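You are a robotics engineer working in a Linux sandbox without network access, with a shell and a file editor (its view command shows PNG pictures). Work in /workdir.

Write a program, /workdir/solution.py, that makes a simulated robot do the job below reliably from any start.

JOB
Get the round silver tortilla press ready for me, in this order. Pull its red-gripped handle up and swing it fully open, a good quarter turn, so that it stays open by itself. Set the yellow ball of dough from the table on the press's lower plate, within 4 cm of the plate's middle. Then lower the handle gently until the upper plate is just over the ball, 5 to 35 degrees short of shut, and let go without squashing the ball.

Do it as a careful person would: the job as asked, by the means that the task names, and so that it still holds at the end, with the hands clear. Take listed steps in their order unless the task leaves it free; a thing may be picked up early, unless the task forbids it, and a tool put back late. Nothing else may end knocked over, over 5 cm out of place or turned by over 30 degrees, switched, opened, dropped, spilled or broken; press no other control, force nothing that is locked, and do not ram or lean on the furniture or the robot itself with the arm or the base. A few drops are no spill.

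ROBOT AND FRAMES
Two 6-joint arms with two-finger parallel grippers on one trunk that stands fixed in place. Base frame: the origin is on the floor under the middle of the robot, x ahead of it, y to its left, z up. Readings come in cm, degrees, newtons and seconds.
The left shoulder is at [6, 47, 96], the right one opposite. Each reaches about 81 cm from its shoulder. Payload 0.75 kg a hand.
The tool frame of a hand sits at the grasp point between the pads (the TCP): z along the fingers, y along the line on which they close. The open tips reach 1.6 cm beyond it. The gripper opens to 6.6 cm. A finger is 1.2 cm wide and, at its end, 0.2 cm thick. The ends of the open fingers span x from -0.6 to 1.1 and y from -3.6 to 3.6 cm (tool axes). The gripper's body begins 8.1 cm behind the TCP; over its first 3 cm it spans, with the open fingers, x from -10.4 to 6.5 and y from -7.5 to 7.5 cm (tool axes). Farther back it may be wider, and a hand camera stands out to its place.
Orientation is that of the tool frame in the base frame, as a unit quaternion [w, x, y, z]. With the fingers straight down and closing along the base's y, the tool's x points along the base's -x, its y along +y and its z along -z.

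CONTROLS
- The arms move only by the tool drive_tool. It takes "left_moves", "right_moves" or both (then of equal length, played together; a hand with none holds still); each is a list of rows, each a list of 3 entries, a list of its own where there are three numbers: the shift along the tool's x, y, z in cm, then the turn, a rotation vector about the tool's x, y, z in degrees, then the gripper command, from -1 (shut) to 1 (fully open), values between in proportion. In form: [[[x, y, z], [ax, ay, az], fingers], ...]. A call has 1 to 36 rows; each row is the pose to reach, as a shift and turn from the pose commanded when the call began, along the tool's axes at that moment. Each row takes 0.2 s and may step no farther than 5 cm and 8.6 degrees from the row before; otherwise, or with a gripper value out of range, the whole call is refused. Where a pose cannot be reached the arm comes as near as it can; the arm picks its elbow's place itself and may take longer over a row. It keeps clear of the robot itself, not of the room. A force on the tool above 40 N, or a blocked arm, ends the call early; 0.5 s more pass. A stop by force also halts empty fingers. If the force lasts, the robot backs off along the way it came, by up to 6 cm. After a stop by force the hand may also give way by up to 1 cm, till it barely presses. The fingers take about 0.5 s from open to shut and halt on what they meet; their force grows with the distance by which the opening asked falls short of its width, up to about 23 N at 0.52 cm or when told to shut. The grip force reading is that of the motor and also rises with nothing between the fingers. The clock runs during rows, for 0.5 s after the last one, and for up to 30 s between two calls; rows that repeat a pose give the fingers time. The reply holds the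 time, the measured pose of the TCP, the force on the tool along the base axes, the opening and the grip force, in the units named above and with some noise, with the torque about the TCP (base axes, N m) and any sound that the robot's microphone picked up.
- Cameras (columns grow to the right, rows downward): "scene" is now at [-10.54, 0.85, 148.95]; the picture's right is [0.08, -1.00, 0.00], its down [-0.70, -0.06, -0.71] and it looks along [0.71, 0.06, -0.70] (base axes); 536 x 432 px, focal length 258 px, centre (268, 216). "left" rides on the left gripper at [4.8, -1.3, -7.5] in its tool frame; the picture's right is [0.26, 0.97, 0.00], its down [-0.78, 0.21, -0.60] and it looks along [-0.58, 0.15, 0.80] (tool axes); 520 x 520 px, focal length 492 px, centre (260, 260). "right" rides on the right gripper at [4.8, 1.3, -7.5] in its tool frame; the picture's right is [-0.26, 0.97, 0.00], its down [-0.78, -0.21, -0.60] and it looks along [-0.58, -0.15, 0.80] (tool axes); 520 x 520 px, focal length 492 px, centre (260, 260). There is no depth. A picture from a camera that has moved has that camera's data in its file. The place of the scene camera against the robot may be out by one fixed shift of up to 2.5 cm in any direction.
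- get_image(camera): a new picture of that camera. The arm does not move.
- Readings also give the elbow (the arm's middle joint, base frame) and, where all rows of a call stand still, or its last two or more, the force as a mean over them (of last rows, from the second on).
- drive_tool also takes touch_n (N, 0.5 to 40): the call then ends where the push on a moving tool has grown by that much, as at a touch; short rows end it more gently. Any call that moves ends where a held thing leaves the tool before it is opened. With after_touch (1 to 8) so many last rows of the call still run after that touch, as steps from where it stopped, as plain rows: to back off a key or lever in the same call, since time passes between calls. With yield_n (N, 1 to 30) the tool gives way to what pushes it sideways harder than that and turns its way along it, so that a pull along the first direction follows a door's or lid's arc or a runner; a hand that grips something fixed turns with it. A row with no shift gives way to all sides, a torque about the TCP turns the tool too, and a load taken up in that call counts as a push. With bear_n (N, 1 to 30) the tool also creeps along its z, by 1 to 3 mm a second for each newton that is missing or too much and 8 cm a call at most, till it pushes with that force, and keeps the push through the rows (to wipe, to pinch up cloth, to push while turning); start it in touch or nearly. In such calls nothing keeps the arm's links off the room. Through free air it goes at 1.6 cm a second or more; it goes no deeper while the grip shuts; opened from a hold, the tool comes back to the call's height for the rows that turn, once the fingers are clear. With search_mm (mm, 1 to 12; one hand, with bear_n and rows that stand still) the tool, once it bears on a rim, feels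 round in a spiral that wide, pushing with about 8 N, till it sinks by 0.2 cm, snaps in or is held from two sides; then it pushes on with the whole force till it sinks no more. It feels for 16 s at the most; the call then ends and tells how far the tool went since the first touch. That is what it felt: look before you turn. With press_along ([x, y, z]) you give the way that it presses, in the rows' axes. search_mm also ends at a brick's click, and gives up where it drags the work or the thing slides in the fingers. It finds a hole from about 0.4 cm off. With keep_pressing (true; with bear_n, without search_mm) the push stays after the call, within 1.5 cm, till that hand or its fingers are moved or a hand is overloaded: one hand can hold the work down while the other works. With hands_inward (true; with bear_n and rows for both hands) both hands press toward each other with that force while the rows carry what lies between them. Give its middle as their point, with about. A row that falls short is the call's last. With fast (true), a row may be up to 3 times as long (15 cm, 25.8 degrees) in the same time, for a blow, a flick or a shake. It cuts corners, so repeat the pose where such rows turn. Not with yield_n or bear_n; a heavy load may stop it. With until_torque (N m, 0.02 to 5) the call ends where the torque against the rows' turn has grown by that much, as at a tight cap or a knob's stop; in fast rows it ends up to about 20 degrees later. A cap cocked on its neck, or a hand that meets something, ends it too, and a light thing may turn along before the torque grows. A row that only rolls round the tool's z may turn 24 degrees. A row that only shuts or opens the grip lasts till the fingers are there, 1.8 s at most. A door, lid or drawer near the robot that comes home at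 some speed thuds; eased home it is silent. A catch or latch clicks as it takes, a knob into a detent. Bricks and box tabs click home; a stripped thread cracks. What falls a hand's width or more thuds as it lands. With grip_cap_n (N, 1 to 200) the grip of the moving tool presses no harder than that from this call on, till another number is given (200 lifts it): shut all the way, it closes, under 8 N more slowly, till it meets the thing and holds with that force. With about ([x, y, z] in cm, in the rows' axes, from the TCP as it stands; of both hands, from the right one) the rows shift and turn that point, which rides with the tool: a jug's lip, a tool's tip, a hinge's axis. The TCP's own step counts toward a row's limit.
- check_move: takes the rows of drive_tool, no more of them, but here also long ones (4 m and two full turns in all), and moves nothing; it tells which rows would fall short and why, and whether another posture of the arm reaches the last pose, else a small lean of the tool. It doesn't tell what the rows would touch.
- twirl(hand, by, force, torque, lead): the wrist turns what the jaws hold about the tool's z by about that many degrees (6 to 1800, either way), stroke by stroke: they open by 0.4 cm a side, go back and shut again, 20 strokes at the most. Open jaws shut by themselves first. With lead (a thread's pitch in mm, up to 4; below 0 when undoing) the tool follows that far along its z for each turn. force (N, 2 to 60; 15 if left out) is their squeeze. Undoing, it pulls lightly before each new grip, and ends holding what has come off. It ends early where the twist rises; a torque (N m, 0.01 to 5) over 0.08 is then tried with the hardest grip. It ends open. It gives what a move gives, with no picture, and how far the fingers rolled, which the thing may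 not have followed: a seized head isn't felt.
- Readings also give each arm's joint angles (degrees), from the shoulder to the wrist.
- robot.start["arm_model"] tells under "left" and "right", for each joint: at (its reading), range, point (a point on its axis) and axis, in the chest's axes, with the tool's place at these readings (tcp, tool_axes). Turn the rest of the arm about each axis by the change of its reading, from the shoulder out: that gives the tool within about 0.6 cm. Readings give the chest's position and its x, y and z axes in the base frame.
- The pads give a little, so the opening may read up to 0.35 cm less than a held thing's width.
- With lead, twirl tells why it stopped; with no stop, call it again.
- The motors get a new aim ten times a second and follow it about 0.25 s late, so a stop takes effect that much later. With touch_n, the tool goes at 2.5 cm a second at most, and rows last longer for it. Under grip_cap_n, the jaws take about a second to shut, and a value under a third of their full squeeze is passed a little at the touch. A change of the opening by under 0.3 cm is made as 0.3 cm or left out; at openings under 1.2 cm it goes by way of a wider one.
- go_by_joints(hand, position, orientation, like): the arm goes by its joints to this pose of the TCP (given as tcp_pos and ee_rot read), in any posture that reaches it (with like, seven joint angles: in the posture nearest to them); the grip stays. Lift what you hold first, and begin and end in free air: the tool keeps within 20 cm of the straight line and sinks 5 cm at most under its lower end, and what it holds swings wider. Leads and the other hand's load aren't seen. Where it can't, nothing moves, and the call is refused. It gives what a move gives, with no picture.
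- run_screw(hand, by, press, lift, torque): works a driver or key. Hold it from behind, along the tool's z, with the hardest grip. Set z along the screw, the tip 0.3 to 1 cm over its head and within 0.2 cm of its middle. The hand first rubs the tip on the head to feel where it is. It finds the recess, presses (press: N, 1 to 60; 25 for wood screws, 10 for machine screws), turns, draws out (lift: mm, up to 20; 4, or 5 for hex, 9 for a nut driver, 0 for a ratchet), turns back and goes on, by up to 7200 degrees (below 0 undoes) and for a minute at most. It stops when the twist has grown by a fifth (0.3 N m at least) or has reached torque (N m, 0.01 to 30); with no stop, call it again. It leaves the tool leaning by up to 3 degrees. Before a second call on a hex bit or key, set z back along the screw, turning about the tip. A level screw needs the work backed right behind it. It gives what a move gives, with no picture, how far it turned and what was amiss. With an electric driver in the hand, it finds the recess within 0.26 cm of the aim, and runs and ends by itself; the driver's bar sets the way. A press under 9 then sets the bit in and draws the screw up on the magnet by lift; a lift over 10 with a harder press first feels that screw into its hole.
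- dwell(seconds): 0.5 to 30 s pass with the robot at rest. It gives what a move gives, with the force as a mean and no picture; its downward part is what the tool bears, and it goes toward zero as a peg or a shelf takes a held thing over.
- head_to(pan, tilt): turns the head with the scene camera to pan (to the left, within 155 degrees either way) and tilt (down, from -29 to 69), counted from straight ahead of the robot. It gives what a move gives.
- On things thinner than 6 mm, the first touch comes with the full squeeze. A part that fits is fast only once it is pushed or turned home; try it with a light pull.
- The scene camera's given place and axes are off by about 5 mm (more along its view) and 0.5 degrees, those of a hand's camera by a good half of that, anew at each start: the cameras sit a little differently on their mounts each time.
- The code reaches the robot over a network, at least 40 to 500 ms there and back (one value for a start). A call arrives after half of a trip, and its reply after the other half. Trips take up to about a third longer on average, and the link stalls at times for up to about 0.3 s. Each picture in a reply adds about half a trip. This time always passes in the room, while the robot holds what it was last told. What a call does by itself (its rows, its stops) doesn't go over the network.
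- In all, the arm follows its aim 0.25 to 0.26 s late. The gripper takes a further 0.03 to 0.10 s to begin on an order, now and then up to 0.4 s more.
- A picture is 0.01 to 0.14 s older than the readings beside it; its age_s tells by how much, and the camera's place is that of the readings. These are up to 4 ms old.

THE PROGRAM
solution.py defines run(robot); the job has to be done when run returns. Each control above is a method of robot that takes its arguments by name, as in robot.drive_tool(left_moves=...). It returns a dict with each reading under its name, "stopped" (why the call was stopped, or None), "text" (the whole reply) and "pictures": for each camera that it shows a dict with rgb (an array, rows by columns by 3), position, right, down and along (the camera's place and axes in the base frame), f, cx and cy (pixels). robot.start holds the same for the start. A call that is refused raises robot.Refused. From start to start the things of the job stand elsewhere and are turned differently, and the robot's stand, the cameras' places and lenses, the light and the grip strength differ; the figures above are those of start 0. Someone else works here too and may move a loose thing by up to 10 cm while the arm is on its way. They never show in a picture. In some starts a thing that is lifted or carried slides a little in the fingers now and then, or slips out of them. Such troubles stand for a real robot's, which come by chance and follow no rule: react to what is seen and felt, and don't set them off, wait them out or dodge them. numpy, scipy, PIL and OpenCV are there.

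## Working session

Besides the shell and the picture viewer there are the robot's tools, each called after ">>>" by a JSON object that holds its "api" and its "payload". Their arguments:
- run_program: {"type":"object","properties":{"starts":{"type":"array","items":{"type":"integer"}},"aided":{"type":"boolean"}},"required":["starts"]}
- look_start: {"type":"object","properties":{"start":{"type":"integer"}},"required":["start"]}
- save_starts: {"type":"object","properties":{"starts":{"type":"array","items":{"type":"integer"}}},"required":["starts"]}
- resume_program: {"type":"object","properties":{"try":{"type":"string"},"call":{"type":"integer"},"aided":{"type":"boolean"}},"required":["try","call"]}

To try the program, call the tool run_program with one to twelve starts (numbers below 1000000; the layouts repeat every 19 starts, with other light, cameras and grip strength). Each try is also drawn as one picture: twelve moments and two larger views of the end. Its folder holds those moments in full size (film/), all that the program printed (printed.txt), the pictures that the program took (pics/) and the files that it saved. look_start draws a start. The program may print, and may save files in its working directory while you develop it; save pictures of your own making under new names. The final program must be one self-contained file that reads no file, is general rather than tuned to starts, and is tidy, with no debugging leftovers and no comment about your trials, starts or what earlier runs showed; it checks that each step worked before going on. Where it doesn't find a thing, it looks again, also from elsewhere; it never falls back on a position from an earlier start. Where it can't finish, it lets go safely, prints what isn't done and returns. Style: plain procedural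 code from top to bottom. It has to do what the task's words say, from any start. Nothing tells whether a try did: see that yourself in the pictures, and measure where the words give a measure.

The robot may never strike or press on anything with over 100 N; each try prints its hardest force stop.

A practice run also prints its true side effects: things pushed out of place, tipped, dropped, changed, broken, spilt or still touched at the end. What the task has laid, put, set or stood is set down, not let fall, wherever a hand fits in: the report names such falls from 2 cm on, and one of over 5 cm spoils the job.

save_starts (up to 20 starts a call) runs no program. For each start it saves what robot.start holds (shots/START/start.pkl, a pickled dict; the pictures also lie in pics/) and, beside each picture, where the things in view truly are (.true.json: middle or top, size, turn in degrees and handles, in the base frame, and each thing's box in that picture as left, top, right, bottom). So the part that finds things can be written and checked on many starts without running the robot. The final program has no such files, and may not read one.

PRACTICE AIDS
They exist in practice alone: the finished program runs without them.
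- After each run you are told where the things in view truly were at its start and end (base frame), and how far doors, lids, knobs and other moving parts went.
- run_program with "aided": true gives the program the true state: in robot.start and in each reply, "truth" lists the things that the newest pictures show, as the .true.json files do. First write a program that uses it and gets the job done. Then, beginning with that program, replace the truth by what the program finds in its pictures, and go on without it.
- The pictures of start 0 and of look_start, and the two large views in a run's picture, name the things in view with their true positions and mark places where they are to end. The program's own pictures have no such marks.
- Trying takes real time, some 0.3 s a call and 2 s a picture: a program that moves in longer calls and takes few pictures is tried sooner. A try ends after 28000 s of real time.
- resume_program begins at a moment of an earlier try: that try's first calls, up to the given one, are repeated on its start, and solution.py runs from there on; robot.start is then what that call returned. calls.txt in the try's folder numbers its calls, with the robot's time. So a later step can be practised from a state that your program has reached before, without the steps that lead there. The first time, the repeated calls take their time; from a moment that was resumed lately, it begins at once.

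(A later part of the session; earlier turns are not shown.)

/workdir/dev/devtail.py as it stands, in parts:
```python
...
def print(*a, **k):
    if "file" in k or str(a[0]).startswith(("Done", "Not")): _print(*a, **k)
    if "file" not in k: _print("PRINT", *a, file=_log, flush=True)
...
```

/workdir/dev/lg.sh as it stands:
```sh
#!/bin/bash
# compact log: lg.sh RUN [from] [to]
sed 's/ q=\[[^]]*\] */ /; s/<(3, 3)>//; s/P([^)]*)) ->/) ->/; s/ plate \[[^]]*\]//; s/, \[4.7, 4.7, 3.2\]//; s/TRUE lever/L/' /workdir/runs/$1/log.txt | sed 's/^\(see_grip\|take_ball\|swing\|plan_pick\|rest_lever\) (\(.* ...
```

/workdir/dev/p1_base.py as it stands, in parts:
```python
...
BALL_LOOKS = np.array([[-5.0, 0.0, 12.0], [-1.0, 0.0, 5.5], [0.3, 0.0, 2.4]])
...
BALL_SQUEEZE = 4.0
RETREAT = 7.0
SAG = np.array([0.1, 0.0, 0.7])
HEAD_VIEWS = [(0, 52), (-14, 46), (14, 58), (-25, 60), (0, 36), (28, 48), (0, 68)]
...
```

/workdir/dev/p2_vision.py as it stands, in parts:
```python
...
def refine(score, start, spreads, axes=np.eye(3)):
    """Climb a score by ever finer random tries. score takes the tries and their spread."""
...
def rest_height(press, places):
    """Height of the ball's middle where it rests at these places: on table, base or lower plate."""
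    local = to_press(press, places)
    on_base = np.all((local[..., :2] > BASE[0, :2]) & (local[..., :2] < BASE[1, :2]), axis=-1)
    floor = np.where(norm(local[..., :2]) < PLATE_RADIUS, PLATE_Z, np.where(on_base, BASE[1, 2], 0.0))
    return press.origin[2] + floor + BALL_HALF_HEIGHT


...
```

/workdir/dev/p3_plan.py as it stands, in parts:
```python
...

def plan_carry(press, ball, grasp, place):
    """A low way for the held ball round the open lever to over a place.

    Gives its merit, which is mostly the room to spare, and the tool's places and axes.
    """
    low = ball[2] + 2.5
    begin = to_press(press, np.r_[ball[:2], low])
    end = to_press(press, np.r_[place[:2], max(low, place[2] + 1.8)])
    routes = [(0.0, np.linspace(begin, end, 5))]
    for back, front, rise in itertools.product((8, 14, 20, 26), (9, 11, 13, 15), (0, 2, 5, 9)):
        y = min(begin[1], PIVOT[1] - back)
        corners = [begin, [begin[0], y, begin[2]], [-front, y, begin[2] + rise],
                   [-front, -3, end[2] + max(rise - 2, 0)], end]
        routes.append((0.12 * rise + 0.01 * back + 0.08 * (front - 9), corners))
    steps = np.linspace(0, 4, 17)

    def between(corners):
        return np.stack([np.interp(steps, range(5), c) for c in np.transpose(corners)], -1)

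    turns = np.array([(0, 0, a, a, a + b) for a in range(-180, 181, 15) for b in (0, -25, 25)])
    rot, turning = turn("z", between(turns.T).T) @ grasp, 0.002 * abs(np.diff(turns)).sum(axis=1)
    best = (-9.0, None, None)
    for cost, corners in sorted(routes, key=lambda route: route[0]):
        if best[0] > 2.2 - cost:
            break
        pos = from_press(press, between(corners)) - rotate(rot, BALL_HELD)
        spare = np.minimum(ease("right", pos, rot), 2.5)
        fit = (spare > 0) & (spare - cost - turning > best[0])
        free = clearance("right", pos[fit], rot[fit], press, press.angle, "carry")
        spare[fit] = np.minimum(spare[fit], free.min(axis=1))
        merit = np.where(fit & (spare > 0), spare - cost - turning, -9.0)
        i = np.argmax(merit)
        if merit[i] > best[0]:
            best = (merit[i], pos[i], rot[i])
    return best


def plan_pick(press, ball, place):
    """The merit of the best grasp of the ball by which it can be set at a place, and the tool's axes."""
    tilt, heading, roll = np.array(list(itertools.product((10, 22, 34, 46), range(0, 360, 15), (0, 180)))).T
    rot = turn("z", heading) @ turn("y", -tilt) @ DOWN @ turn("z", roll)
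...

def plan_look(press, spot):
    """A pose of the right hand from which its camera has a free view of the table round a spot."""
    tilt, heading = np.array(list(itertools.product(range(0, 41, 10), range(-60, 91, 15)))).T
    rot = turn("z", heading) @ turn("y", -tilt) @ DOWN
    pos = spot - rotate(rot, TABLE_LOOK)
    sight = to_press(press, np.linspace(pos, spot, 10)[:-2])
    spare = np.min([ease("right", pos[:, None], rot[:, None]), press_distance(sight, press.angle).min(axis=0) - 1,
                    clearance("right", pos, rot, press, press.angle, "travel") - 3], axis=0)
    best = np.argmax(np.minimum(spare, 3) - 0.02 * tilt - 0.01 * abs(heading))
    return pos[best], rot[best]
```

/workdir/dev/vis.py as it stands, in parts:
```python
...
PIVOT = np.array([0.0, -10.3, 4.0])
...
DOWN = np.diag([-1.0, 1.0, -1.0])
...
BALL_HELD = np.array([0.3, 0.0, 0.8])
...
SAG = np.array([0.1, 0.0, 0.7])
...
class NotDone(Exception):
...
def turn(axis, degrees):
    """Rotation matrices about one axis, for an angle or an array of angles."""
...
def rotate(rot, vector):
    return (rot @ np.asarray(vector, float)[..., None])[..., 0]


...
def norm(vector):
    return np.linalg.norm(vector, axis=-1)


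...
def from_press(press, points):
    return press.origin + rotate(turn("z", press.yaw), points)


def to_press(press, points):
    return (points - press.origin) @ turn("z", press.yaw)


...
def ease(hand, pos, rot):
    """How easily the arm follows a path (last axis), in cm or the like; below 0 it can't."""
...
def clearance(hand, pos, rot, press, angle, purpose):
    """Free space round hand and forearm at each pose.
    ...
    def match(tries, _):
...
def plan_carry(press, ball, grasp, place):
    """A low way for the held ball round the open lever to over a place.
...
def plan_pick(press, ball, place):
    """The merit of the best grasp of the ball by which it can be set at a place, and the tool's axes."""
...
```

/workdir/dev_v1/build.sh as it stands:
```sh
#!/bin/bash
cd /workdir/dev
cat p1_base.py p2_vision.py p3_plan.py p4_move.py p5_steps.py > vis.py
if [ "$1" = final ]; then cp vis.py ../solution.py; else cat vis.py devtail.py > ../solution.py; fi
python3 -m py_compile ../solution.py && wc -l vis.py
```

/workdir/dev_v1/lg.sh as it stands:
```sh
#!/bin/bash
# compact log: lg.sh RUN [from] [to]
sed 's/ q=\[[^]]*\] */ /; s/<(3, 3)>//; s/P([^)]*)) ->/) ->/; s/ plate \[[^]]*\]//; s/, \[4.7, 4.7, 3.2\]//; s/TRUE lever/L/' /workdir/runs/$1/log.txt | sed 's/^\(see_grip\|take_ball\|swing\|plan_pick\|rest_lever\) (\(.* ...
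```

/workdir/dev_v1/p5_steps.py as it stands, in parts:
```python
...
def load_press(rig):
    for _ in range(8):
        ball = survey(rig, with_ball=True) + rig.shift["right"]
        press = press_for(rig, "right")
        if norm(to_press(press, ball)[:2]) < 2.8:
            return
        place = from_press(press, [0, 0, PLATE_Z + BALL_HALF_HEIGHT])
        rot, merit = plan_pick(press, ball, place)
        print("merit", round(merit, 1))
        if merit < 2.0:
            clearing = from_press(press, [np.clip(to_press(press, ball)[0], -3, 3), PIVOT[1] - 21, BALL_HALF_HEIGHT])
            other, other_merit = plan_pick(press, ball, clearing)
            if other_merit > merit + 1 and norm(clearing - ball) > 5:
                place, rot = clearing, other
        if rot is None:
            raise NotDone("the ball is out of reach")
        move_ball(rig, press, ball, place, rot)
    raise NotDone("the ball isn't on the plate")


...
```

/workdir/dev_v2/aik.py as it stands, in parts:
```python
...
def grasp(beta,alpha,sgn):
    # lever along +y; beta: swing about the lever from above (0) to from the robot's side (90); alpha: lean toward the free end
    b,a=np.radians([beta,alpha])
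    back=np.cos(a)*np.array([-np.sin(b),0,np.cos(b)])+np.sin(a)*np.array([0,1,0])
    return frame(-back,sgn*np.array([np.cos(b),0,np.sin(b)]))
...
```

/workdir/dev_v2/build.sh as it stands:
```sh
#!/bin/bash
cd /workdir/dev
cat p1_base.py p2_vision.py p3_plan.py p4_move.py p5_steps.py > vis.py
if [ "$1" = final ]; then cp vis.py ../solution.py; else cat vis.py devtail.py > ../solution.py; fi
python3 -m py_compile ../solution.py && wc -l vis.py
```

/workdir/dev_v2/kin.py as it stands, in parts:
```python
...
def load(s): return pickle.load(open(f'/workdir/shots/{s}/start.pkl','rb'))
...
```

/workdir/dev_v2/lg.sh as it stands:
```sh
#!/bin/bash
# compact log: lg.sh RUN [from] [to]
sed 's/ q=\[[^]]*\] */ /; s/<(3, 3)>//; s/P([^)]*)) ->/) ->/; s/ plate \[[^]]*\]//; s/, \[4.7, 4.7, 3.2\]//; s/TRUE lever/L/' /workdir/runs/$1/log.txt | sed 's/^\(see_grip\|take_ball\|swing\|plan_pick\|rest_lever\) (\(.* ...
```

View /workdir/runs/013_start19/film.png

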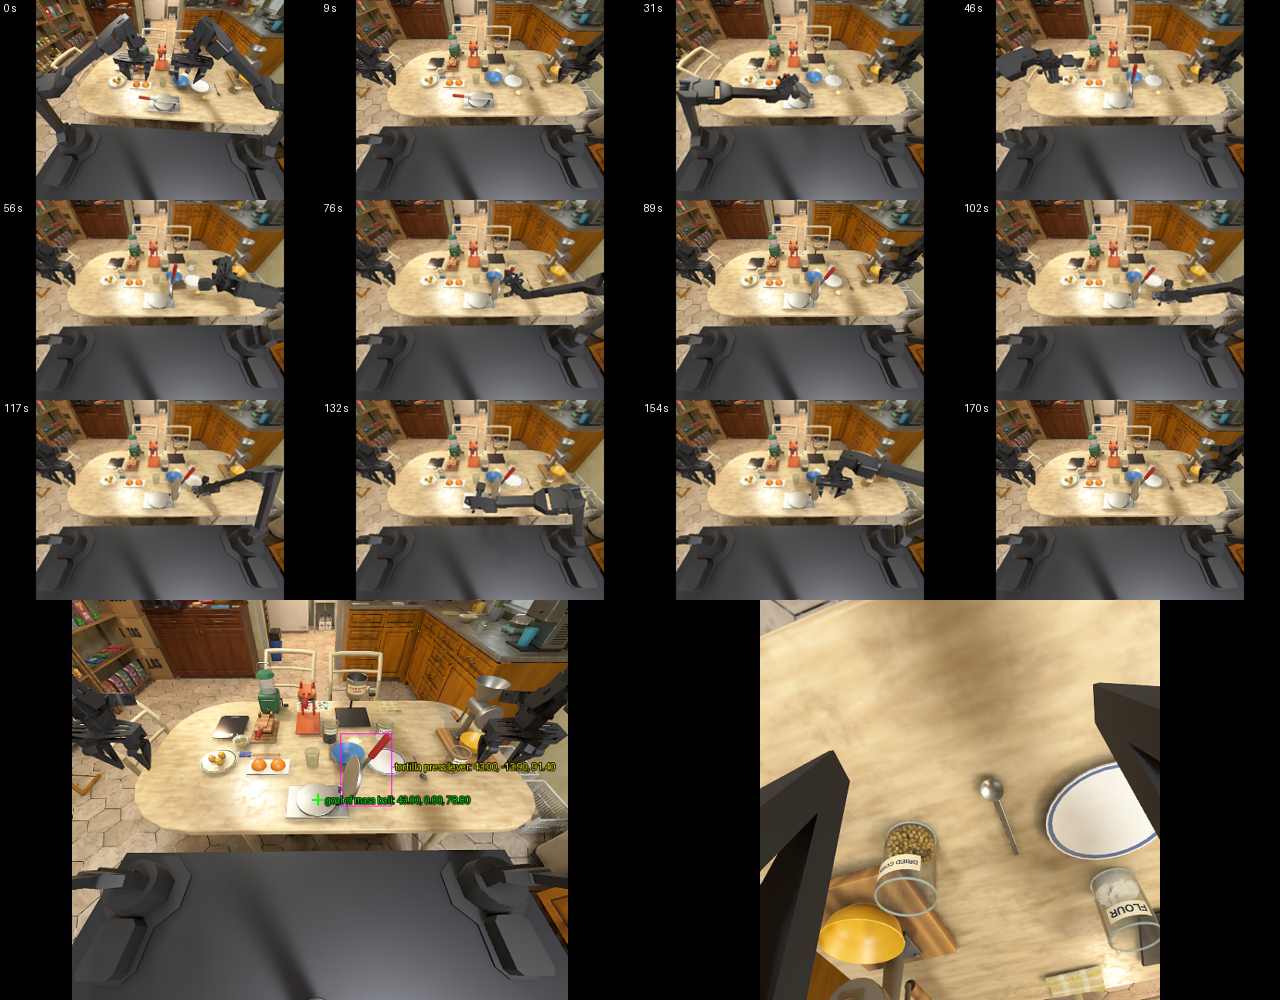

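```bash
cd /workdir && for d in runs/0*/; do [ -f $d/log.txt ] || continue; echo "== $d $(grep -c 'held thing left' $d/log.txt)"; grep -h "^ball_in_hand\|^take_ball\|held thing left\|^set_ball_down" $d/log.txt | sed 's/take_ball.*->/TAKE/; s/ball_in_hand () -> //; s/.*n=\([0-9]*\).*stopped in row \([0-9]*\).*/SLIP(\2)/; s/set_ball_down.*->/SET/' | tr '\n' ' ' | cut -c1-700; echo; done 2>/dev/null | tail -44
```

```text
== runs/011_start19/ 0

== runs/011_start3/ 0

== runs/011_start7/ 0
[0.46, 0.0, 0.35] TAKE [0.46, 0.0, 0.35] [0.36, 0.04, 0.2] 

== runs/011_start8/ 0
[-0.4, -0.03, 0.39] TAKE [-0.4, -0.03, 0.39] [-0.47, -0.05, 0.4] TAKE None TAKE None TAKE None TAKE None TAKE None TAKE None TAKE None 

== runs/011_start9/ 0
TAKE None 

== runs/012_start19/ 2
TAKE None [0.35, -0.01, 0.73] TAKE [0.35, -0.01, 0.73] SLIP(10) None None SET False [0.31, -0.07, 0.46] TAKE [0.31, -0.07, 0.46] SLIP(7) None None SET False [0.51, 0.02, 0.47] TAKE [0.51, 0.02, 0.47] [0.57, 0.04, 0.44] [0.61, 0.04, 0.42] SET True 

== runs/012_start3/ 0
[0.29, 0.03, 0.71] TAKE [0.29, 0.03, 0.71] [0.26, -0.02, 0.59] [0.34, 0.02, 0.66] SET True TAKE None [0.21, -0.01, 0.81] TAKE [0.21, -0.01, 0.81] [0.21, 0.03, 0.75] [0.17, -0.01, 0.84] SET True 

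== runs/012_start8/ 0
[0.27, 0.01, 0.8] TAKE [0.27, 0.01, 0.8] [0.28, 0.02, 0.84] [0.28, 0.0, 0.84] SET True [0.42, 0.0, 0.71] TAKE [0.42, 0.0, 0.71] [0.38, -0.03, 0.64] [0.4, -0.01, 0.63] SET True 

== runs/012_start9/ 0
[0.58, 0.03, 0.66] TAKE [0.58, 0.03, 0.66] [0.46, 0.01, 0.84] [0.48, 0.0, 0.85] SET True 

== runs/013_start12/ 0
[0.17, -0.03, 0.76] TAKE [0.17, -0.03, 0.76] [0.1, -0.04, 0.76] [0.11, -0.04, 0.78] SET True 

== runs/013_start14/ 0
[0.3, -0.12, 0.77] TAKE [0.3, -0.12, 0.77] [0.21, -0.12, 0.72] [0.31, -0.07, 0.75] SET True [0.2, 0.0, 0.84] TAKE [0.2, 0.0, 0.84] [0.18, -0.02, 0.82] [0.23, -0.05, 0.88] SET True 

== runs/013_start19/ 1
[0.18, -0.03, 0.61] TAKE [0.18, -0.03, 0.61] SLIP(10) None None SET False 

== runs/013_start2/ 0
[0.25, -0.04, 0.77] TAKE [0.25, -0.04, 0.77] [0.29, -0.06, 0.73] [0.28, -0.06, 0.74] SET True [0.32, -0.18, 0.72] TAKE [0.32, -0.18, 0.72] [0.22, -0.22, 0.95] [0.21, -0.18, 0.94] SET True 

== runs/013_start4/ 0
TAKE None [0.49, -0.0, 0.9] TAKE [0.49, -0.0, 0.9] [0.44, 0.0, 0.9] [0.46, 0.0, 0.93] SET True 

== runs/013_start9/ 1
[0.16, 0.01, 0.73] TAKE [0.16, 0.01, 0.73] SLIP(5) None None SET True [0.03, 0.02, 0.77] TAKE [0.03, 0.02, 0.77] [-0.03, -0.0, 1.01] [-0.05, -0.01, 0.97] SET True 
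```

```bash
cd /workdir && python3 - <<'E'
import cv2,numpy as np,glob
fs=sorted(glob.glob('runs/013_start19/film/*'));print(fs)
E
cd dev; python3 pk.py 3 420 ../runs/013_start19/locate_ball_{050,054}.pkl ../runs/012_start19/locate_ball_{073,092,111,116}.pkl; cat ../runs/013_start19/calls.txt | sed -n 55,70p | cut -c1-200
```

```text
['runs/013_start19/film/00_0s.png', 'runs/013_start19/film/01_9s.png', 'runs/013_start19/film/02_31s.png', 'runs/013_start19/film/03_46s.png', 'runs/013_start19/film/04_56s.png', 'runs/013_start19/film/05_76s.png', 'runs/013_start19/film/06_89s.png', 'runs/013_start19/film/07_102s.png', 'runs/013_start19/film/08_117s.png', 'runs/013_start19/film/09_132s.png', 'runs/013_start19/film/10_154s.png', 'runs/013_start19/film/11_170s.png']
55 122.2 s drive_tool
56 125.5 s drive_tool
57 127.1 s drive_tool
58 130.0 s drive_tool
59 132.5 s drive_tool
60 132.7 s get_image
61 137.8 s drive_tool
62 138.1 s get_image
63 142.3 s drive_tool
64 142.5 s get_image
65 145.7 s drive_tool
66 146.0 s get_image
67 150.2 s drive_tool
68 150.4 s get_image
69 153.3 s drive_tool
70 153.5 s get_image
```

View /tmp/m.png

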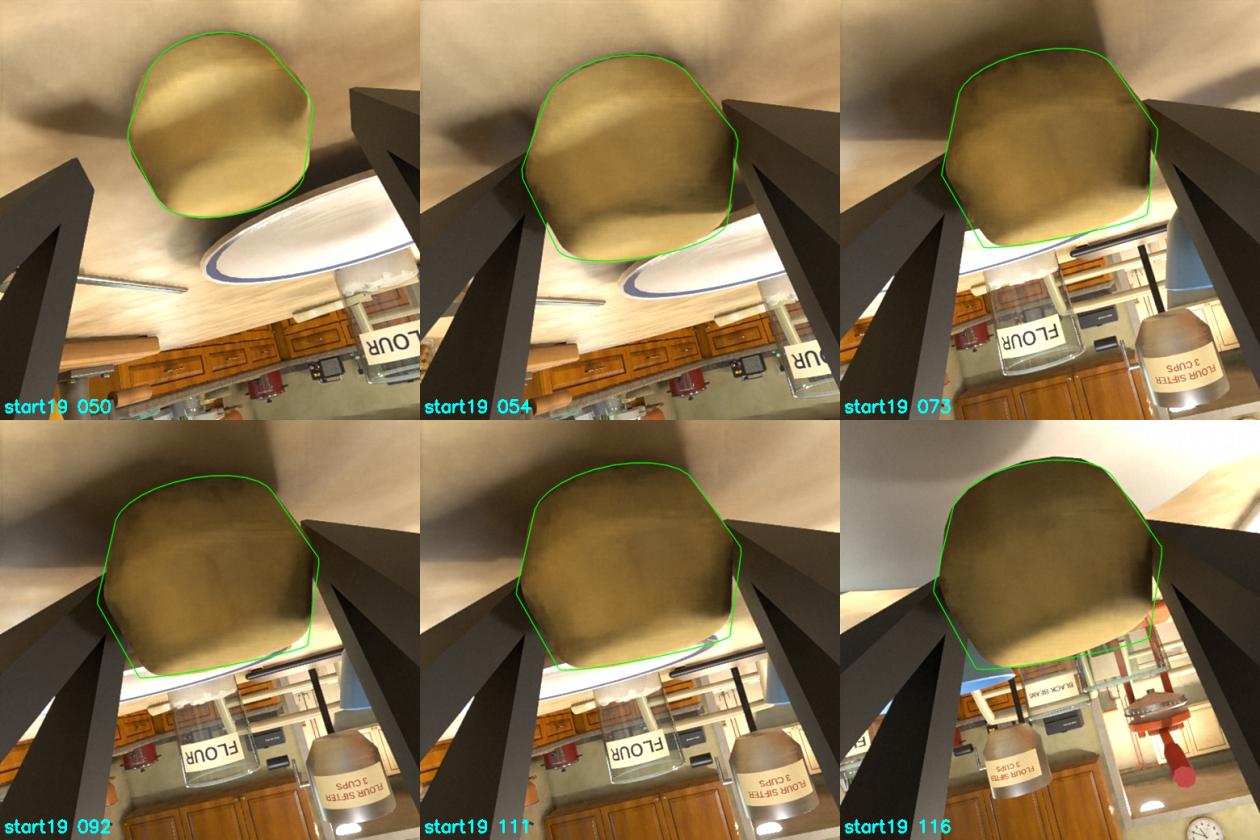

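```bash
cd /workdir/dev && cat > t_sag.py <<'E'
import re,glob,ast,numpy as np
from vis import *
out=[]
for f in sorted(glob.glob('/workdir/runs/01[23]*/log.txt')):
    last=None;E=[]
    for l in open(f):
        m=re.search(r'#(\d+) t=\S+ (left|right) n=(\d+) p=(\[.*?\])',l)
        if m: last=np.array(ast.literal_eval(m[4]))
        m=re.match(r'travel \( (\w+) (\[.*?\]).*True',l)
        if m:
            t=np.array(ast.literal_eval(m[2]))
            if abs(t[1])!=45: E.append(last-t-SAG)
    E=np.array(E);print(f.split('/')[-2],len(E),E.mean(0).round(2),E.std(0).round(2),E[:,2].min().round(2),E[:,2].max().round(2))
E
python3 t_sag.py; for s in 9 4 12 14 2; do echo == $s;  ./lg.sh 013_start$s 1 500 200 | sed 's/| L ([^)]*)//' | grep -A4 "PRINT miss" | grep -v "^--" | cut -c1-150; ./lg.sh 013_start$s 1 500 200 | grep -B3 "^set_ball_down" | grep "ball (\|set_ball" | sed 's/| L ([^)]*)//' ; done
```

```text
012_start19 15 [-0.14 -0.12  0.18] [0.19 0.26 0.41] -0.96 0.78
012_start3 11 [-0.04 -0.19  0.05] [0.1  0.22 0.29] -0.38 0.62
012_start8 9 [-0.01 -0.02 -0.02] [0.15 0.19 0.38] -0.73 0.46
012_start9 12 [-0.03 -0.07  0.22] [0.2  0.19 0.29] -0.25 0.76
013_start12 7 [ 0.03 -0.1   0.09] [0.11 0.07 0.38] -0.44 0.72
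013_start14 10 [-0.09 -0.14  0.13] [0.11 0.2  0.32] -0.26 0.73
013_start19 13 [-0.12 -0.08  0.18] [0.25 0.28 0.34] -0.54 0.71
013_start2 9 [ 0.04 -0.14  0.22] [0.15 0.21 0.29] -0.24 0.56
013_start4 9 [-0.08 -0.08  0.1 ] [0.21 0.23 0.47] -1.07 0.67
013_start9 9 [-0.09 -0.06  0.39] [0.15 0.19 0.44] -0.44 0.92
== 9
PRINT miss [-0.92  0.52  1.16] held [0.16 0.01 0.73]
   #56 t=115.4 right n=22 p=[40.02, -39.17, 80.42] F=[0.9, -0.7, 0.9] w=2.4 g=0.0 stopped in row 5 (right hand): the held thing left the tool; the com
ball_in_hand () -> None
ball_in_hand () -> None
   #57 t=116.8 right n=4 p=[38.17, -38.18, 83.26] F=[11.3, 5.2, -7.6] w=0.02 g=0.0 
PRINT miss [-0.93  0.56  1.16] held [0.03 0.02 0.77]
   #76 t=151.7 right n=22 p=[35.78, -10.0, 82.51] F=[-5.4, -14.3, 1.8] w=4.43 g=4.3 
   #77 t=154.1 right n=9 p=[46.42, -4.82, 82.39] F=[-13.7, -20.7, 2.2] w=4.43 g=4.8 
   #78 pic right  ball ([47.0, -4.6, 82.3], 3)
see_ball ( [47.09, -5.0, 81.9] 1.00) -> [46.94, -4.97, 81.54]
   #60 pic right  ball ([43.0, -39.2, 77.6], 0)
see_ball ( [40.5, -39.4, 76.99] 2.00) -> [42.09, -39.21, 77.06]
set_ball_down ( [40.5, -39.4, 76.99] ) -> True
   #84 pic right  ball ([47.5, -4.5, 80.4], 0)
see_ball ( [47.26, -4.89, 79.78] 2.00) -> [47.26, -4.78, 79.56]
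set_ball_down ( [47.26, -4.89, 79.78] ) -> True
== 4
PRINT miss [ 1.08 -0.63  0.53] held [ 0.49 -0.    0.9 ]
   #59 t=124.2 right n=22 p=[23.57, -37.67, 86.5] F=[-8.3, -6.1, -2.6] w=4.44 g=4.4 
   #60 t=129.2 right n=22 p=[32.47, -5.48, 84.78] F=[-9.4, -14.6, -0.3] w=4.44 g=4.5 
   #61 t=130.6 right n=4 p=[37.44, -4.26, 83.66] F=[-11.5, -16.9, 0.0] w=4.44 g=4.0 
   #62 pic right  ball ([37.5, -4.8, 82.9], 1)
   #69 pic right  ball ([37.8, -4.6, 80.4], 0)
see_ball ( [37.45, -4.21, 80.2] 2.00) -> [37.52, -4.07, 80.37]
set_ball_down ( [37.45, -4.21, 80.2] ) -> True
== 12
PRINT miss [-0.69  1.07  0.9 ] held [ 0.17 -0.03  0.76]
   #49 t=107.3 right n=22 p=[23.6, -10.65, 86.55] F=[-0.3, -13.3, -0.3] w=4.44 g=5.3 
   #50 t=110.4 right n=12 p=[34.14, -1.33, 83.33] F=[-6.8, -15.0, 3.1] w=4.44 g=4.9 
   #51 pic right  ball ([33.7, -0.4, 82.7], 3)
see_ball ( [34.34, -1.35, 82.5] 1.00) -> [34.48, -1.38, 82.64]
   #57 pic right  ball ([33.6, 0.3, 80.4], 0)
see_ball ( [34.3, -0.8, 80.34] 2.00) -> [34.22, -0.93, 80.18]
set_ball_down ( [34.3, -0.8, 80.34] ) -> True
== 14
PRINT miss [-3.08  0.25 -0.19] held [ 0.3  -0.12  0.77]
   #53 t=118.3 right n=12 p=[39.79, -30.73, 80.36] F=[11.2, 3.0, -9.4] w=4.42 g=5.0 
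   #54 pic right  ball ([40.0, -30.8, 80.0], 1)
see_ball ( [39.96, -30.06, 79.86] 1.00) -> [39.82, -30.14, 79.87]
ball_in_hand () -> [0.21, -0.12, 0.72]
PRINT miss [-0.48 -0.91 -0.1 ] held [0.2  0.   0.84]
   #79 t=162.1 right n=22 p=[25.39, -11.35, 83.23] F=[-3.7, -12.5, -0.1] w=4.48 g=2.1 
   #80 t=165.6 right n=14 p=[38.16, 0.18, 83.09] F=[-10.5, -20.7, 1.4] w=4.48 g=3.0 
   #81 pic right  ball ([38.1, 0.5, 82.4], 1)
see_ball ( [38.72, 0.02, 82.46] 1.00) -> [38.62, 0.07, 82.4]
   #61 pic right  ball ([40.0, -31.0, 77.6], 0)
see_ball ( [39.96, -30.21, 77.48] 2.00) -> [39.52, -30.29, 77.62]
set_ball_down ( [39.96, -30.21, 77.48] ) -> True
   #90 pic right  ball ([38.2, 0.5, 80.4], 0)
see_ball ( [38.77, 0.35, 80.35] 2.00) -> [38.8, -0.18, 80.38]
set_ball_down ( [38.77, 0.35, 80.35] ) -> True
== 2
PRINT miss [0.22 0.59 1.59] held [ 0.25 -0.04  0.77]
   #47 t=105.8 right n=10 p=[36.04, -32.22, 80.52] F=[11.8, 3.9, -10.9] w=4.54 g=2.5 
   #48 pic right  ball ([35.9, -31.1, 80.1], 1)
see_ball ( [36.21, -31.55, 80.02] 1.00) -> [36.14, -31.58, 80.07]
ball_in_hand () -> [0.29, -0.06, 0.73]
PRINT miss [-0.82  1.64  1.32] held [ 0.32 -0.18  0.72]
   #71 t=148.4 right n=22 p=[25.01, -6.08, 82.7] F=[-3.4, -16.7, 2.2] w=4.4 g=4.7 
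   #72 t=151.3 right n=11 p=[37.13, 0.15, 82.65] F=[-10.6, -22.0, 1.1] w=4.4 g=4.7 
   #73 pic right  ball ([38.0, 0.0, 82.2], 6)
see_ball ( [37.71, 0.14, 82.02] 1.00) -> [37.7, 0.36, 81.85]
   #57 pic right  ball ([35.8, -30.9, 77.6], 0)
see_ball ( [36.02, -31.54, 77.28] 2.00) -> [36.36, -31.4, 77.81]
set_ball_down ( [36.02, -31.54, 77.28] ) -> True
   #82 pic right  ball ([38.1, 0.1, 80.4], 0)
see_ball ( [37.85, 0.51, 79.85] 2.00) -> [37.67, 0.55, 80.09]
set_ball_down ( [37.85, 0.51, 79.85] ) -> True
```

```bash
cd /workdir/dev && cat > t_carry.py <<'E'
import json,glob,time,sys
from vis import *
def layouts():
    for s in range(19):
        T={t['name']:t for t in json.load(open(f'/workdir/shots/{s}/pics/000_scene.true.json'))['things']}
        yield s,np.array(T['tortilla press lever']['pivot'])-PIVOT,np.array(T['masa ball']['centre'])
def describe(press,ball,place):
    t=time.time();m,rot=plan_pick(press,ball,place)
    if m<=-9: return 'none %.1fs'%(time.time()-t)
    c,way,ax=plan_carry(press,ball,rot,place)
    b=to_press(press,way+rotate(ax,BALL_HELD))
    fr=clearance('right',way,ax,press,press.angle,'carry')
    hd=np.degrees(np.arctan2(ax[:,1,2],ax[:,0,2]))
    return 'merit %.1f carry %.1f tilt %.0f roll %d head %.0f %.0f %.0f front %.1f top %.1f len %.0f ease %.1f free %.1f@%d %.1fs'%(m,c,np.degrees(np.arccos(-rot[2,2])),rot[2,0]>0,hd[0],hd[len(hd)//2],hd[-1],b[:,0].min(),b[:,2].max()-1.6,norm(np.diff(b,axis=0)).sum(),ease('right',way,ax),fr.min(),fr.argmin(),time.time()-t)
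if __name__=='__main__':
  for s,O,B in layouts():
    press=SimpleNamespace(origin=O,yaw=0.,angle=105.)
    print(s,O[:2],(B-O)[:2].round(0),describe(press,B,O+[0,0,4.4]))
E
python3 t_carry.py
```

```text
0 [43.  0.] [  8. -35.] merit 4.1 carry 1.5 tilt 34 roll 0 head -15 -30 -5 front -13.0 top 4.6 len 66 ease 2.9 free 2.0@8 1.3s
1 [43.  0.] [  4. -30.] merit 4.2 carry 1.8 tilt 46 roll 0 head 0 -15 -15 front -11.0 top 4.6 len 53 ease 2.2 free 2.1@14 1.8s
2 [38.  0.] [ -4. -21.] merit 3.0 carry 0.8 tilt 34 roll 0 head 15 -0 -0 front -11.0 top 4.6 len 37 ease 2.1 free 1.3@0 1.8s
3 [33.  0.] [  8. -18.] merit 0.5 carry -1.1 tilt 22 roll 1 head 105 -75 -50 front -15.0 top 11.6 len 93 ease 1.1 free 1.7@0 3.7s
4 [38. -5.] [  4. -33.] merit 3.8 carry 1.2 tilt 22 roll 1 head -30 -30 -30 front -13.0 top 4.6 len 60 ease 2.2 free 1.8@8 2.2s
5 [43.  5.] [ -1. -25.] merit 4.0 carry 1.3 tilt 34 roll 0 head 0 -15 10 front -11.0 top 4.6 len 55 ease 1.8 free 1.8@10 0.6s
6 [43.  0.] [  1. -37.] merit 4.1 carry 1.5 tilt 34 roll 0 head -30 -30 -5 front -13.0 top 4.6 len 62 ease 2.9 free 2.0@8 0.6s
7 [38.  5.] [  4. -27.] merit 3.8 carry 1.2 tilt 34 roll 0 head 0 0 0 front -11.0 top 7.6 len 51 ease 2.0 free 2.1@16 1.2s
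8 [43.  5.] [  5. -17.] none 0.7s
9 [48. -5.] [ -4. -34.] merit 4.4 carry 1.8 tilt 34 roll 1 head -30 -15 -15 front -11.0 top 4.6 len 49 ease 2.8 free 2.1@14 0.6s
10 [43.  5.] [  3. -29.] merit 4.1 carry 1.7 tilt 46 roll 0 head 0 0 0 front -9.0 top 4.6 len 48 ease 1.7 free 2.1@13 0.5s
11 [43.  0.] [  2. -23.] merit 2.8 carry 1.1 tilt 22 roll 0 head 30 -30 -5 front -15.0 top 4.6 len 55 ease 1.9 free 2.1@14 1.8s
12 [33.  0.] [  4. -29.] merit 3.6 carry 1.0 tilt 34 roll 0 head 0 0 0 front -11.0 top 7.6 len 54 ease 2.6 free 1.8@8 3.7s
13 [38. -5.] [  7. -30.] merit 3.7 carry 1.2 tilt 10 roll 1 head -15 -15 -15 front -15.0 top 4.6 len 65 ease 2.7 free 2.0@8 3.8s
14 [38.  0.] [  6. -18.] merit 0.0 carry -0.7 tilt 22 roll 1 head 120 -60 -35 front -15.0 top 7.6 len 89 ease 1.1 free 1.1@0 2.0s
15 [43.  5.] [  0. -39.] merit 4.0 carry 1.7 tilt 46 roll 0 head -30 -15 10 front -9.0 top 4.6 len 55 ease 2.0 free 1.8@15 0.6s
16 [38.  5.] [  9. -27.] merit 3.8 carry 1.2 tilt 34 roll 0 head 0 0 0 front -11.0 top 7.6 len 56 ease 2.0 free 2.1@16 1.5s
17 [43.  0.] [  7. -32.] merit 4.4 carry 1.8 tilt 34 roll 0 head -15 0 0 front -11.0 top 4.6 len 59 ease 2.6 free 2.0@11 1.0s
18 [43. -5.] [ -5. -21.] merit 2.2 carry -0.2 tilt 34 roll 0 head 75 15 15 front -13.0 top 11.6 len 76 ease 1.5 free 1.9@15 3.9s
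```

```bash
cd /workdir/dev && cat > t_pass.py <<'E'
from vis import *
for px,py in [(33,0),(38,0),(38,5),(38,-5),(43,0),(43,5),(43,-5),(48,-5)]:
    press=SimpleNamespace(origin=np.array([px,py,76.]),yaw=0.,angle=105.)
    print('--',px,py)
    for front in (8,9.5,11):
        pts=np.vstack([np.linspace([-front,-28,3.2],[-front,-14,5.6],6),np.linspace([-front,-12,5.6],[-front,-5,5.6],4),np.linspace([-front,-5,5.6],[0,0,5.6],4)])
        out=''
        for tilt in (22,34,46,58):
            best=(-9,)
            for roll in (0,180):
                for hd in range(-60,61,10):
                    rot=np.tile(turn('z',hd)@turn('y',-tilt)@DOWN@turn('z',roll),(len(pts),1,1))
                    pos=from_press(press,pts)-rotate(rot,BALL_HELD)
                    e=ease('right',pos,rot);f=clearance('right',pos,rot,press,105.,'carry')
                    best=max(best,(min(2*e,f.min()),roll,hd,e,f.min(),f.argmin()))
            out+=' | t%d %4.1f r%3d h%3d e%.1f f%.1f@%d'%(tilt,*best)
        print('%4.1f'%front,out)
E
python3 t_pass.py
```

```text
-- 33 0
 8.0  | t22 -2.0 r180 h 20 e0.4 f-2.0@5 | t34 -1.6 r  0 h 20 e1.7 f-1.6@0 | t46 -2.0 r  0 h 20 e-0.9 f-2.0@0 | t58 -2.0 r  0 h-10 e-0.4 f-2.0@0
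 9.5  | t22 -1.5 r180 h  0 e3.2 f-1.5@5 | t34 -1.6 r  0 h 20 e1.4 f-1.6@0 | t46 -2.0 r  0 h 10 e-0.1 f-2.0@0 | t58 -2.0 r  0 h-10 e-0.4 f-2.0@0
11.0  | t22 -1.1 r180 h  0 e3.4 f-1.1@0 | t34 -1.6 r  0 h 20 e1.1 f-1.6@0 | t46 -2.0 r  0 h 10 e-0.2 f-2.0@0 | t58 -2.0 r  0 h-10 e-0.4 f-2.0@0
-- 38 0
 8.0  | t22 -2.0 r180 h 20 e-0.2 f-2.0@5 | t34 -1.0 r  0 h-10 e3.6 f-1.0@5 | t46  0.2 r  0 h  0 e1.3 f0.2@0 | t58 -0.4 r  0 h-30 e0.8 f-0.4@0
 9.5  | t22 -1.5 r180 h  0 e2.5 f-1.5@5 | t34 -0.2 r  0 h-20 e2.5 f-0.2@0 | t46 -0.5 r  0 h-30 e1.1 f-0.5@0 | t58 -1.5 r  0 h-20 e0.7 f-1.5@0
11.0  | t22 -0.0 r180 h  0 e2.7 f-0.0@5 | t34 -0.4 r  0 h-40 e0.3 f-0.4@0 | t46 -2.0 r  0 h 20 e-0.8 f-2.0@0 | t58 -2.0 r  0 h-10 e-0.3 f-2.0@0
-- 38 5
 8.0  | t22 -2.0 r180 h 20 e1.0 f-2.0@5 | t34 -1.0 r  0 h-10 e1.0 f-1.0@5 | t46  0.2 r  0 h  0 e2.7 f0.2@0 | t58 -0.7 r  0 h-10 e1.4 f-0.7@0
 9.5  | t22 -1.5 r180 h  0 e1.3 f-1.5@5 | t34 -0.2 r  0 h-20 e-0.1 f-0.2@0 | t46 -1.1 r  0 h 20 e0.8 f-1.1@0 | t58 -1.8 r  0 h  0 e0.4 f-1.8@0
11.0  | t22 -0.0 r180 h  0 e1.3 f-0.0@5 | t34 -1.5 r  0 h 20 e2.7 f-1.5@0 | t46 -2.0 r  0 h 30 e-0.2 f-2.0@0 | t58 -2.0 r  0 h 10 e-0.7 f-2.0@0
-- 38 -5
 8.0  | t22 -2.0 r180 h 10 e-0.1 f-2.0@5 | t34 -1.0 r  0 h-10 e3.3 f-1.0@5 | t46  0.2 r  0 h-20 e1.5 f0.2@4 | t58 -0.4 r  0 h-30 e0.3 f-0.4@0
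 9.5  | t22 -1.5 r180 h  0 e1.3 f-1.5@5 | t34 -0.2 r  0 h-20 e3.8 f-0.2@0 | t46 -0.2 r  0 h-40 e2.3 f-0.2@4 | t58 -1.5 r  0 h-50 e-0.3 f-1.5@0
11.0  | t22 -0.0 r180 h  0 e1.5 f-0.0@5 | t34 -0.4 r  0 h-40 e2.8 f-0.4@0 | t46 -0.2 r  0 h-50 e1.0 f-0.2@0 | t58 -1.8 r  0 h-40 e0.6 f-1.8@0
-- 43 0
 8.0  | t22 -2.0 r180 h 20 e-0.2 f-2.0@5 | t34 -0.9 r180 h  0 e3.1 f-0.9@5 | t46  1.3 r  0 h  0 e2.0 f1.3@5 | t58  1.4 r  0 h-20 e1.5 f1.4@4
 9.5  | t22 -1.5 r180 h  0 e2.2 f-1.5@5 | t34  0.1 r  0 h-20 e1.3 f0.1@6 | t46  1.4 r  0 h  0 e1.8 f1.4@11 | t58  1.4 r  0 h-20 e1.3 f1.4@11
11.0  | t22 -0.0 r180 h  0 e2.3 f-0.0@5 | t34  1.2 r  0 h-20 e1.3 f1.2@6 | t46  1.4 r  0 h  0 e1.6 f1.4@11 | t58  0.7 r  0 h-20 e1.1 f0.7@0
-- 43 5
 8.0  | t22 -2.0 r180 h 20 e1.0 f-2.0@5 | t34 -0.9 r180 h  0 e1.0 f-0.9@5 | t46  1.3 r  0 h  0 e1.7 f1.3@5 | t58  1.4 r  0 h  0 e0.9 f1.4@11
 9.5  | t22 -1.5 r180 h  0 e-0.0 f-1.5@5 | t34  0.0 r  0 h  0 e0.9 f0.0@5 | t46  1.4 r  0 h  0 e1.7 f1.4@11 | t58  1.3 r  0 h  0 e0.8 f1.3@0
11.0  | t22 -0.0 r180 h  0 e-0.0 f-0.0@5 | t34  1.2 r  0 h  0 e0.9 f1.2@5 | t46  1.4 r  0 h  0 e1.7 f1.4@11 | t58  0.3 r  0 h-10 e0.6 f0.3@0
-- 43 -5
 8.0  | t22 -2.0 r180 h 10 e-0.3 f-2.0@5 | t34 -0.9 r180 h  0 e2.5 f-0.9@5 | t46  1.0 r  0 h  0 e0.5 f1.3@5 | t58  0.5 r  0 h-30 e1.0 f0.5@4
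 9.5  | t22 -1.5 r180 h  0 e0.9 f-1.5@5 | t34  0.1 r  0 h-20 e3.7 f0.1@6 | t46  1.4 r  0 h-10 e1.3 f1.4@11 | t58  1.4 r  0 h-30 e0.8 f1.4@11
11.0  | t22 -0.0 r180 h  0 e1.0 f-0.0@5 | t34  1.2 r  0 h-20 e3.7 f1.2@6 | t46  1.4 r  0 h-10 e1.0 f1.4@11 | t58  1.4 r  0 h-40 e0.8 f1.4@11
-- 48 -5
 8.0  | t22 -2.0 r180 h 20 e-0.5 f-2.0@5 | t34 -0.9 r180 h  0 e1.5 f-0.9@5 | t46  1.3 r  0 h  0 e1.3 f1.3@5 | t58  1.4 r  0 h-20 e1.0 f1.4@4
 9.5  | t22 -1.5 r180 h  0 e1.0 f-1.5@5 | t34  0.6 r180 h  0 e1.8 f0.6@5 | t46  1.4 r180 h  0 e4.3 f1.4@11 | t58  1.4 r  0 h-30 e1.2 f1.4@11
11.0  | t22 -0.0 r180 h  0 e1.0 f-0.0@5 | t34  1.4 r180 h  0 e2.1 f1.4@11 | t46  1.4 r180 h-20 e2.8 f1.4@11 | t58  1.4 r  0 h-30 e1.2 f1.4@11
```

```bash
cd /workdir/dev && python3 - <<'E'
s=open('p3_plan.py').read()
i=s.index('def plan_carry'); j=s.index('def plan_look')
s=s[:i]+'''def plan_carry(press, ball, grasp, place):
    """A way for the held ball, level, to over a place: round the open lever, low, and inside the table's edge.

    Gives its merit and the tool's places and axes, or None. The way has five corners (x, y, z, turn).
    """
    begin, end = (np.r_[to_press(press, spot + [0, 0, HOVER]), 0] for spot in (ball, place))
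    blend = np.maximum(1 - abs(np.linspace(0, 4, 33)[:, None] - np.arange(5)), 0)
    corners = np.linspace(begin, end, 5)
    if begin[1] < PIVOT[1] < end[1]:
        squared = -10 - np.degrees(np.arctan2(grasp[1, 2], grasp[0, 2]))
        corners[1:4, :3] = [(begin[0] - 4, min(begin[1], -27), begin[2]), (-12, -23, end[2]), (-12, -4, end[2])]
        corners[2:, 3] = squared

    def ways(tries):
        way = blend @ tries.reshape(-1, 5, 4)
        rot = turn("z", way[..., 3]) @ grasp
        return way, from_press(press, way[..., :3]) - rotate(rot, BALL_HELD), rot

    def merit(tries, _):
        way, pos, rot = ways(tries)
        tight = np.maximum(1.6 - clearance("right", pos, rot, press, press.angle, "carry"), 0)
        strained = np.maximum(1.3 - ease("right", pos, rot), 0)
        drop = way[..., 2] + press.origin[2] - rest_height(press, from_press(press, way[..., :3]))
        risk = 0.015 + 0.0015 * drop ** 2 + 0.03 * np.maximum(-way[..., 0] - 11.5, 0) ** 2
        steps = norm(np.diff(way, axis=1) * [1, 1, 1, 0.2])
        return -(tight ** 2).max(axis=1) - 0.1 * (tight ** 2).sum(axis=1) - strained - (risk[:, 1:] * steps).sum(axis=1)

    freedom = np.diag(np.r_[0, 0, 0, 0, 3, 3, 0.3, 10, 1, 3, 1, 10, 1, 2, 1, 10, 0, 0, 0, 10])
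    best, score = refine(merit, corners.ravel(), np.geomspace(1.0, 0.1, 12), freedom)
    _, (pos,), (rot,) = ways(best)
    spare = min(ease("right", pos, rot), clearance("right", pos, rot, press, press.angle, "carry").min() - 0.3)
    return (score, pos, rot) if spare > 0 else None


def plan_pick(press, ball, place):
    """The merit of the best grasp of the ball by which it can be set at a place, and the tool's axes or None."""
    tilt, heading, roll = np.array(list(itertools.product((12, 24, 35, 46), range(0, 360, 15), (0, 180)))).T
    rot = turn("z", heading) @ turn("y", -tilt) @ DOWN @ turn("z", roll)
    backs = np.vstack([BALL_LOOKS, BALL_HELD])
    rots = np.broadcast_to(rot[:, None], (len(rot), len(backs), 3, 3))
    pos = ball - rotate(rots, backs)
    spare = np.minimum(ease("right", pos, rots), clearance("right", pos, rots, press, press.angle, "ball").min(axis=1))
    liking = np.minimum(spare - 2.0, 0) + 0.3 * np.cos(np.radians(heading)) - 0.005 * abs(tilt - 26)
    best = (-np.inf, None)
    for kind in itertools.product(set(tilt), set(roll)):
        i = np.argmax(np.where((tilt == kind[0]) & (roll == kind[1]), liking, -np.inf))
        carry = plan_carry(press, ball, rot[i], place) if spare[i] > 0 and liking[i] > best[0] else None
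        if carry and liking[i] + carry[0] > best[0]:
            best = (liking[i] + carry[0], rot[i])
    return best


'''+s[j:]
open('p3_plan.py','w').write(s)
s=open('p1_base.py').read()
s=s.replace("RETREAT = 7.0\n","HOVER = 1.5\nRETREAT = 7.0\n")
open('p1_base.py','w').write(s)
s=open('t_carry.py').read()
s=s.replace("if m<=-9","if rot is None").replace("b[:,2].max()-1.6,","b[:,2].max()-1.6,").replace("    print(s,O[:2],(B-O)[:2].round(0),describe(press,B,O+[0,0,4.4]))","    if s%2==int(sys.argv[1]): print(s,O[:2],(B-O)[:2].round(0),describe(press,B,O+[0,0,4.4]),flush=True)")
open('t_carry.py','w').write(s)
E
./build.sh; export OMP_NUM_THREADS=1; python3 t_carry.py 0 > /tmp/o1 & python3 t_carry.py 1 > /tmp/o2; wait; sort -n /tmp/o1 /tmp/o2
```

```text
1168 vis.py
0 [43.  0.] [  8. -35.] merit -0.7 carry -0.9 tilt 46 roll 0 head 0 -18 -14 front -10.9 top 4.3 len 47 ease 2.3 free 1.5@19 9.4s
1 [43.  0.] [  4. -30.] merit -0.7 carry -0.9 tilt 46 roll 0 head 0 -18 -21 front -9.4 top 4.3 len 41 ease 1.4 free 1.6@27 10.0s
2 [38.  0.] [ -4. -21.] merit -1.0 carry -1.2 tilt 35 roll 0 head 15 5 -18 front -10.3 top 5.6 len 32 ease 2.2 free 1.5@12 7.7s
3 [33.  0.] [  8. -18.] none 9.1s
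4 [38. -5.] [  4. -33.] merit -1.3 carry -1.5 tilt 35 roll 0 head -15 2 -9 front -10.6 top 4.8 len 45 ease 2.5 free 1.4@16 11.9s
5 [43.  5.] [ -1. -25.] merit -0.7 carry -0.9 tilt 35 roll 0 head 0 -26 4 front -11.8 top 4.3 len 37 ease 1.4 free 1.5@18 10.0s
6 [43.  0.] [  1. -37.] merit -0.8 carry -1.0 tilt 46 roll 0 head -15 -28 -15 front -10.2 top 4.3 len 45 ease 2.3 free 1.5@16 10.5s
7 [38.  5.] [  4. -27.] merit -1.2 carry -1.4 tilt 35 roll 0 head 0 -5 1 front -10.7 top 5.3 len 42 ease 2.2 free 1.5@14 11.8s
8 [43.  5.] [  5. -17.] none 5.3s
9 [48. -5.] [ -4. -34.] merit -0.6 carry -0.9 tilt 35 roll 1 head -15 -15 -11 front -10.8 top 4.3 len 41 ease 2.2 free 1.5@27 10.1s
10 [43.  5.] [  3. -29.] merit -0.7 carry -0.9 tilt 46 roll 0 head 0 -9 0 front -10.2 top 4.3 len 41 ease 1.8 free 1.5@16 10.3s
11 [43.  0.] [  2. -23.] merit -0.6 carry -0.8 tilt 46 roll 0 head 15 -27 -10 front -11.1 top 4.3 len 37 ease 2.9 free 1.5@16 10.2s
12 [33.  0.] [  4. -29.] merit -1.6 carry -1.8 tilt 35 roll 0 head 0 10 -14 front -10.9 top 5.7 len 43 ease 2.0 free 1.4@28 12.0s
13 [38. -5.] [  7. -30.] merit -1.3 carry -1.5 tilt 35 roll 0 head -15 -3 -7 front -11.0 top 4.9 len 47 ease 2.7 free 1.5@15 12.1s
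14 [38.  0.] [  6. -18.] none 6.2s
15 [43.  5.] [  0. -39.] merit -0.8 carry -1.0 tilt 46 roll 0 head -15 -19 -1 front -10.6 top 4.3 len 48 ease 1.6 free 1.6@26 9.9s
16 [38.  5.] [  9. -27.] merit -1.2 carry -1.4 tilt 35 roll 0 head 0 7 2 front -10.9 top 5.1 len 45 ease 2.3 free 1.5@24 11.6s
17 [43.  0.] [  7. -32.] merit -0.7 carry -0.9 tilt 46 roll 0 head 0 -14 -9 front -11.3 top 4.3 len 45 ease 2.9 free 1.5@23 9.8s
18 [43. -5.] [ -5. -21.] merit -2.7 carry -2.2 tilt 24 roll 0 head 135 36 -7 front -11.7 top 6.9 len 38 ease 1.3 free 1.4@20 9.7s
```

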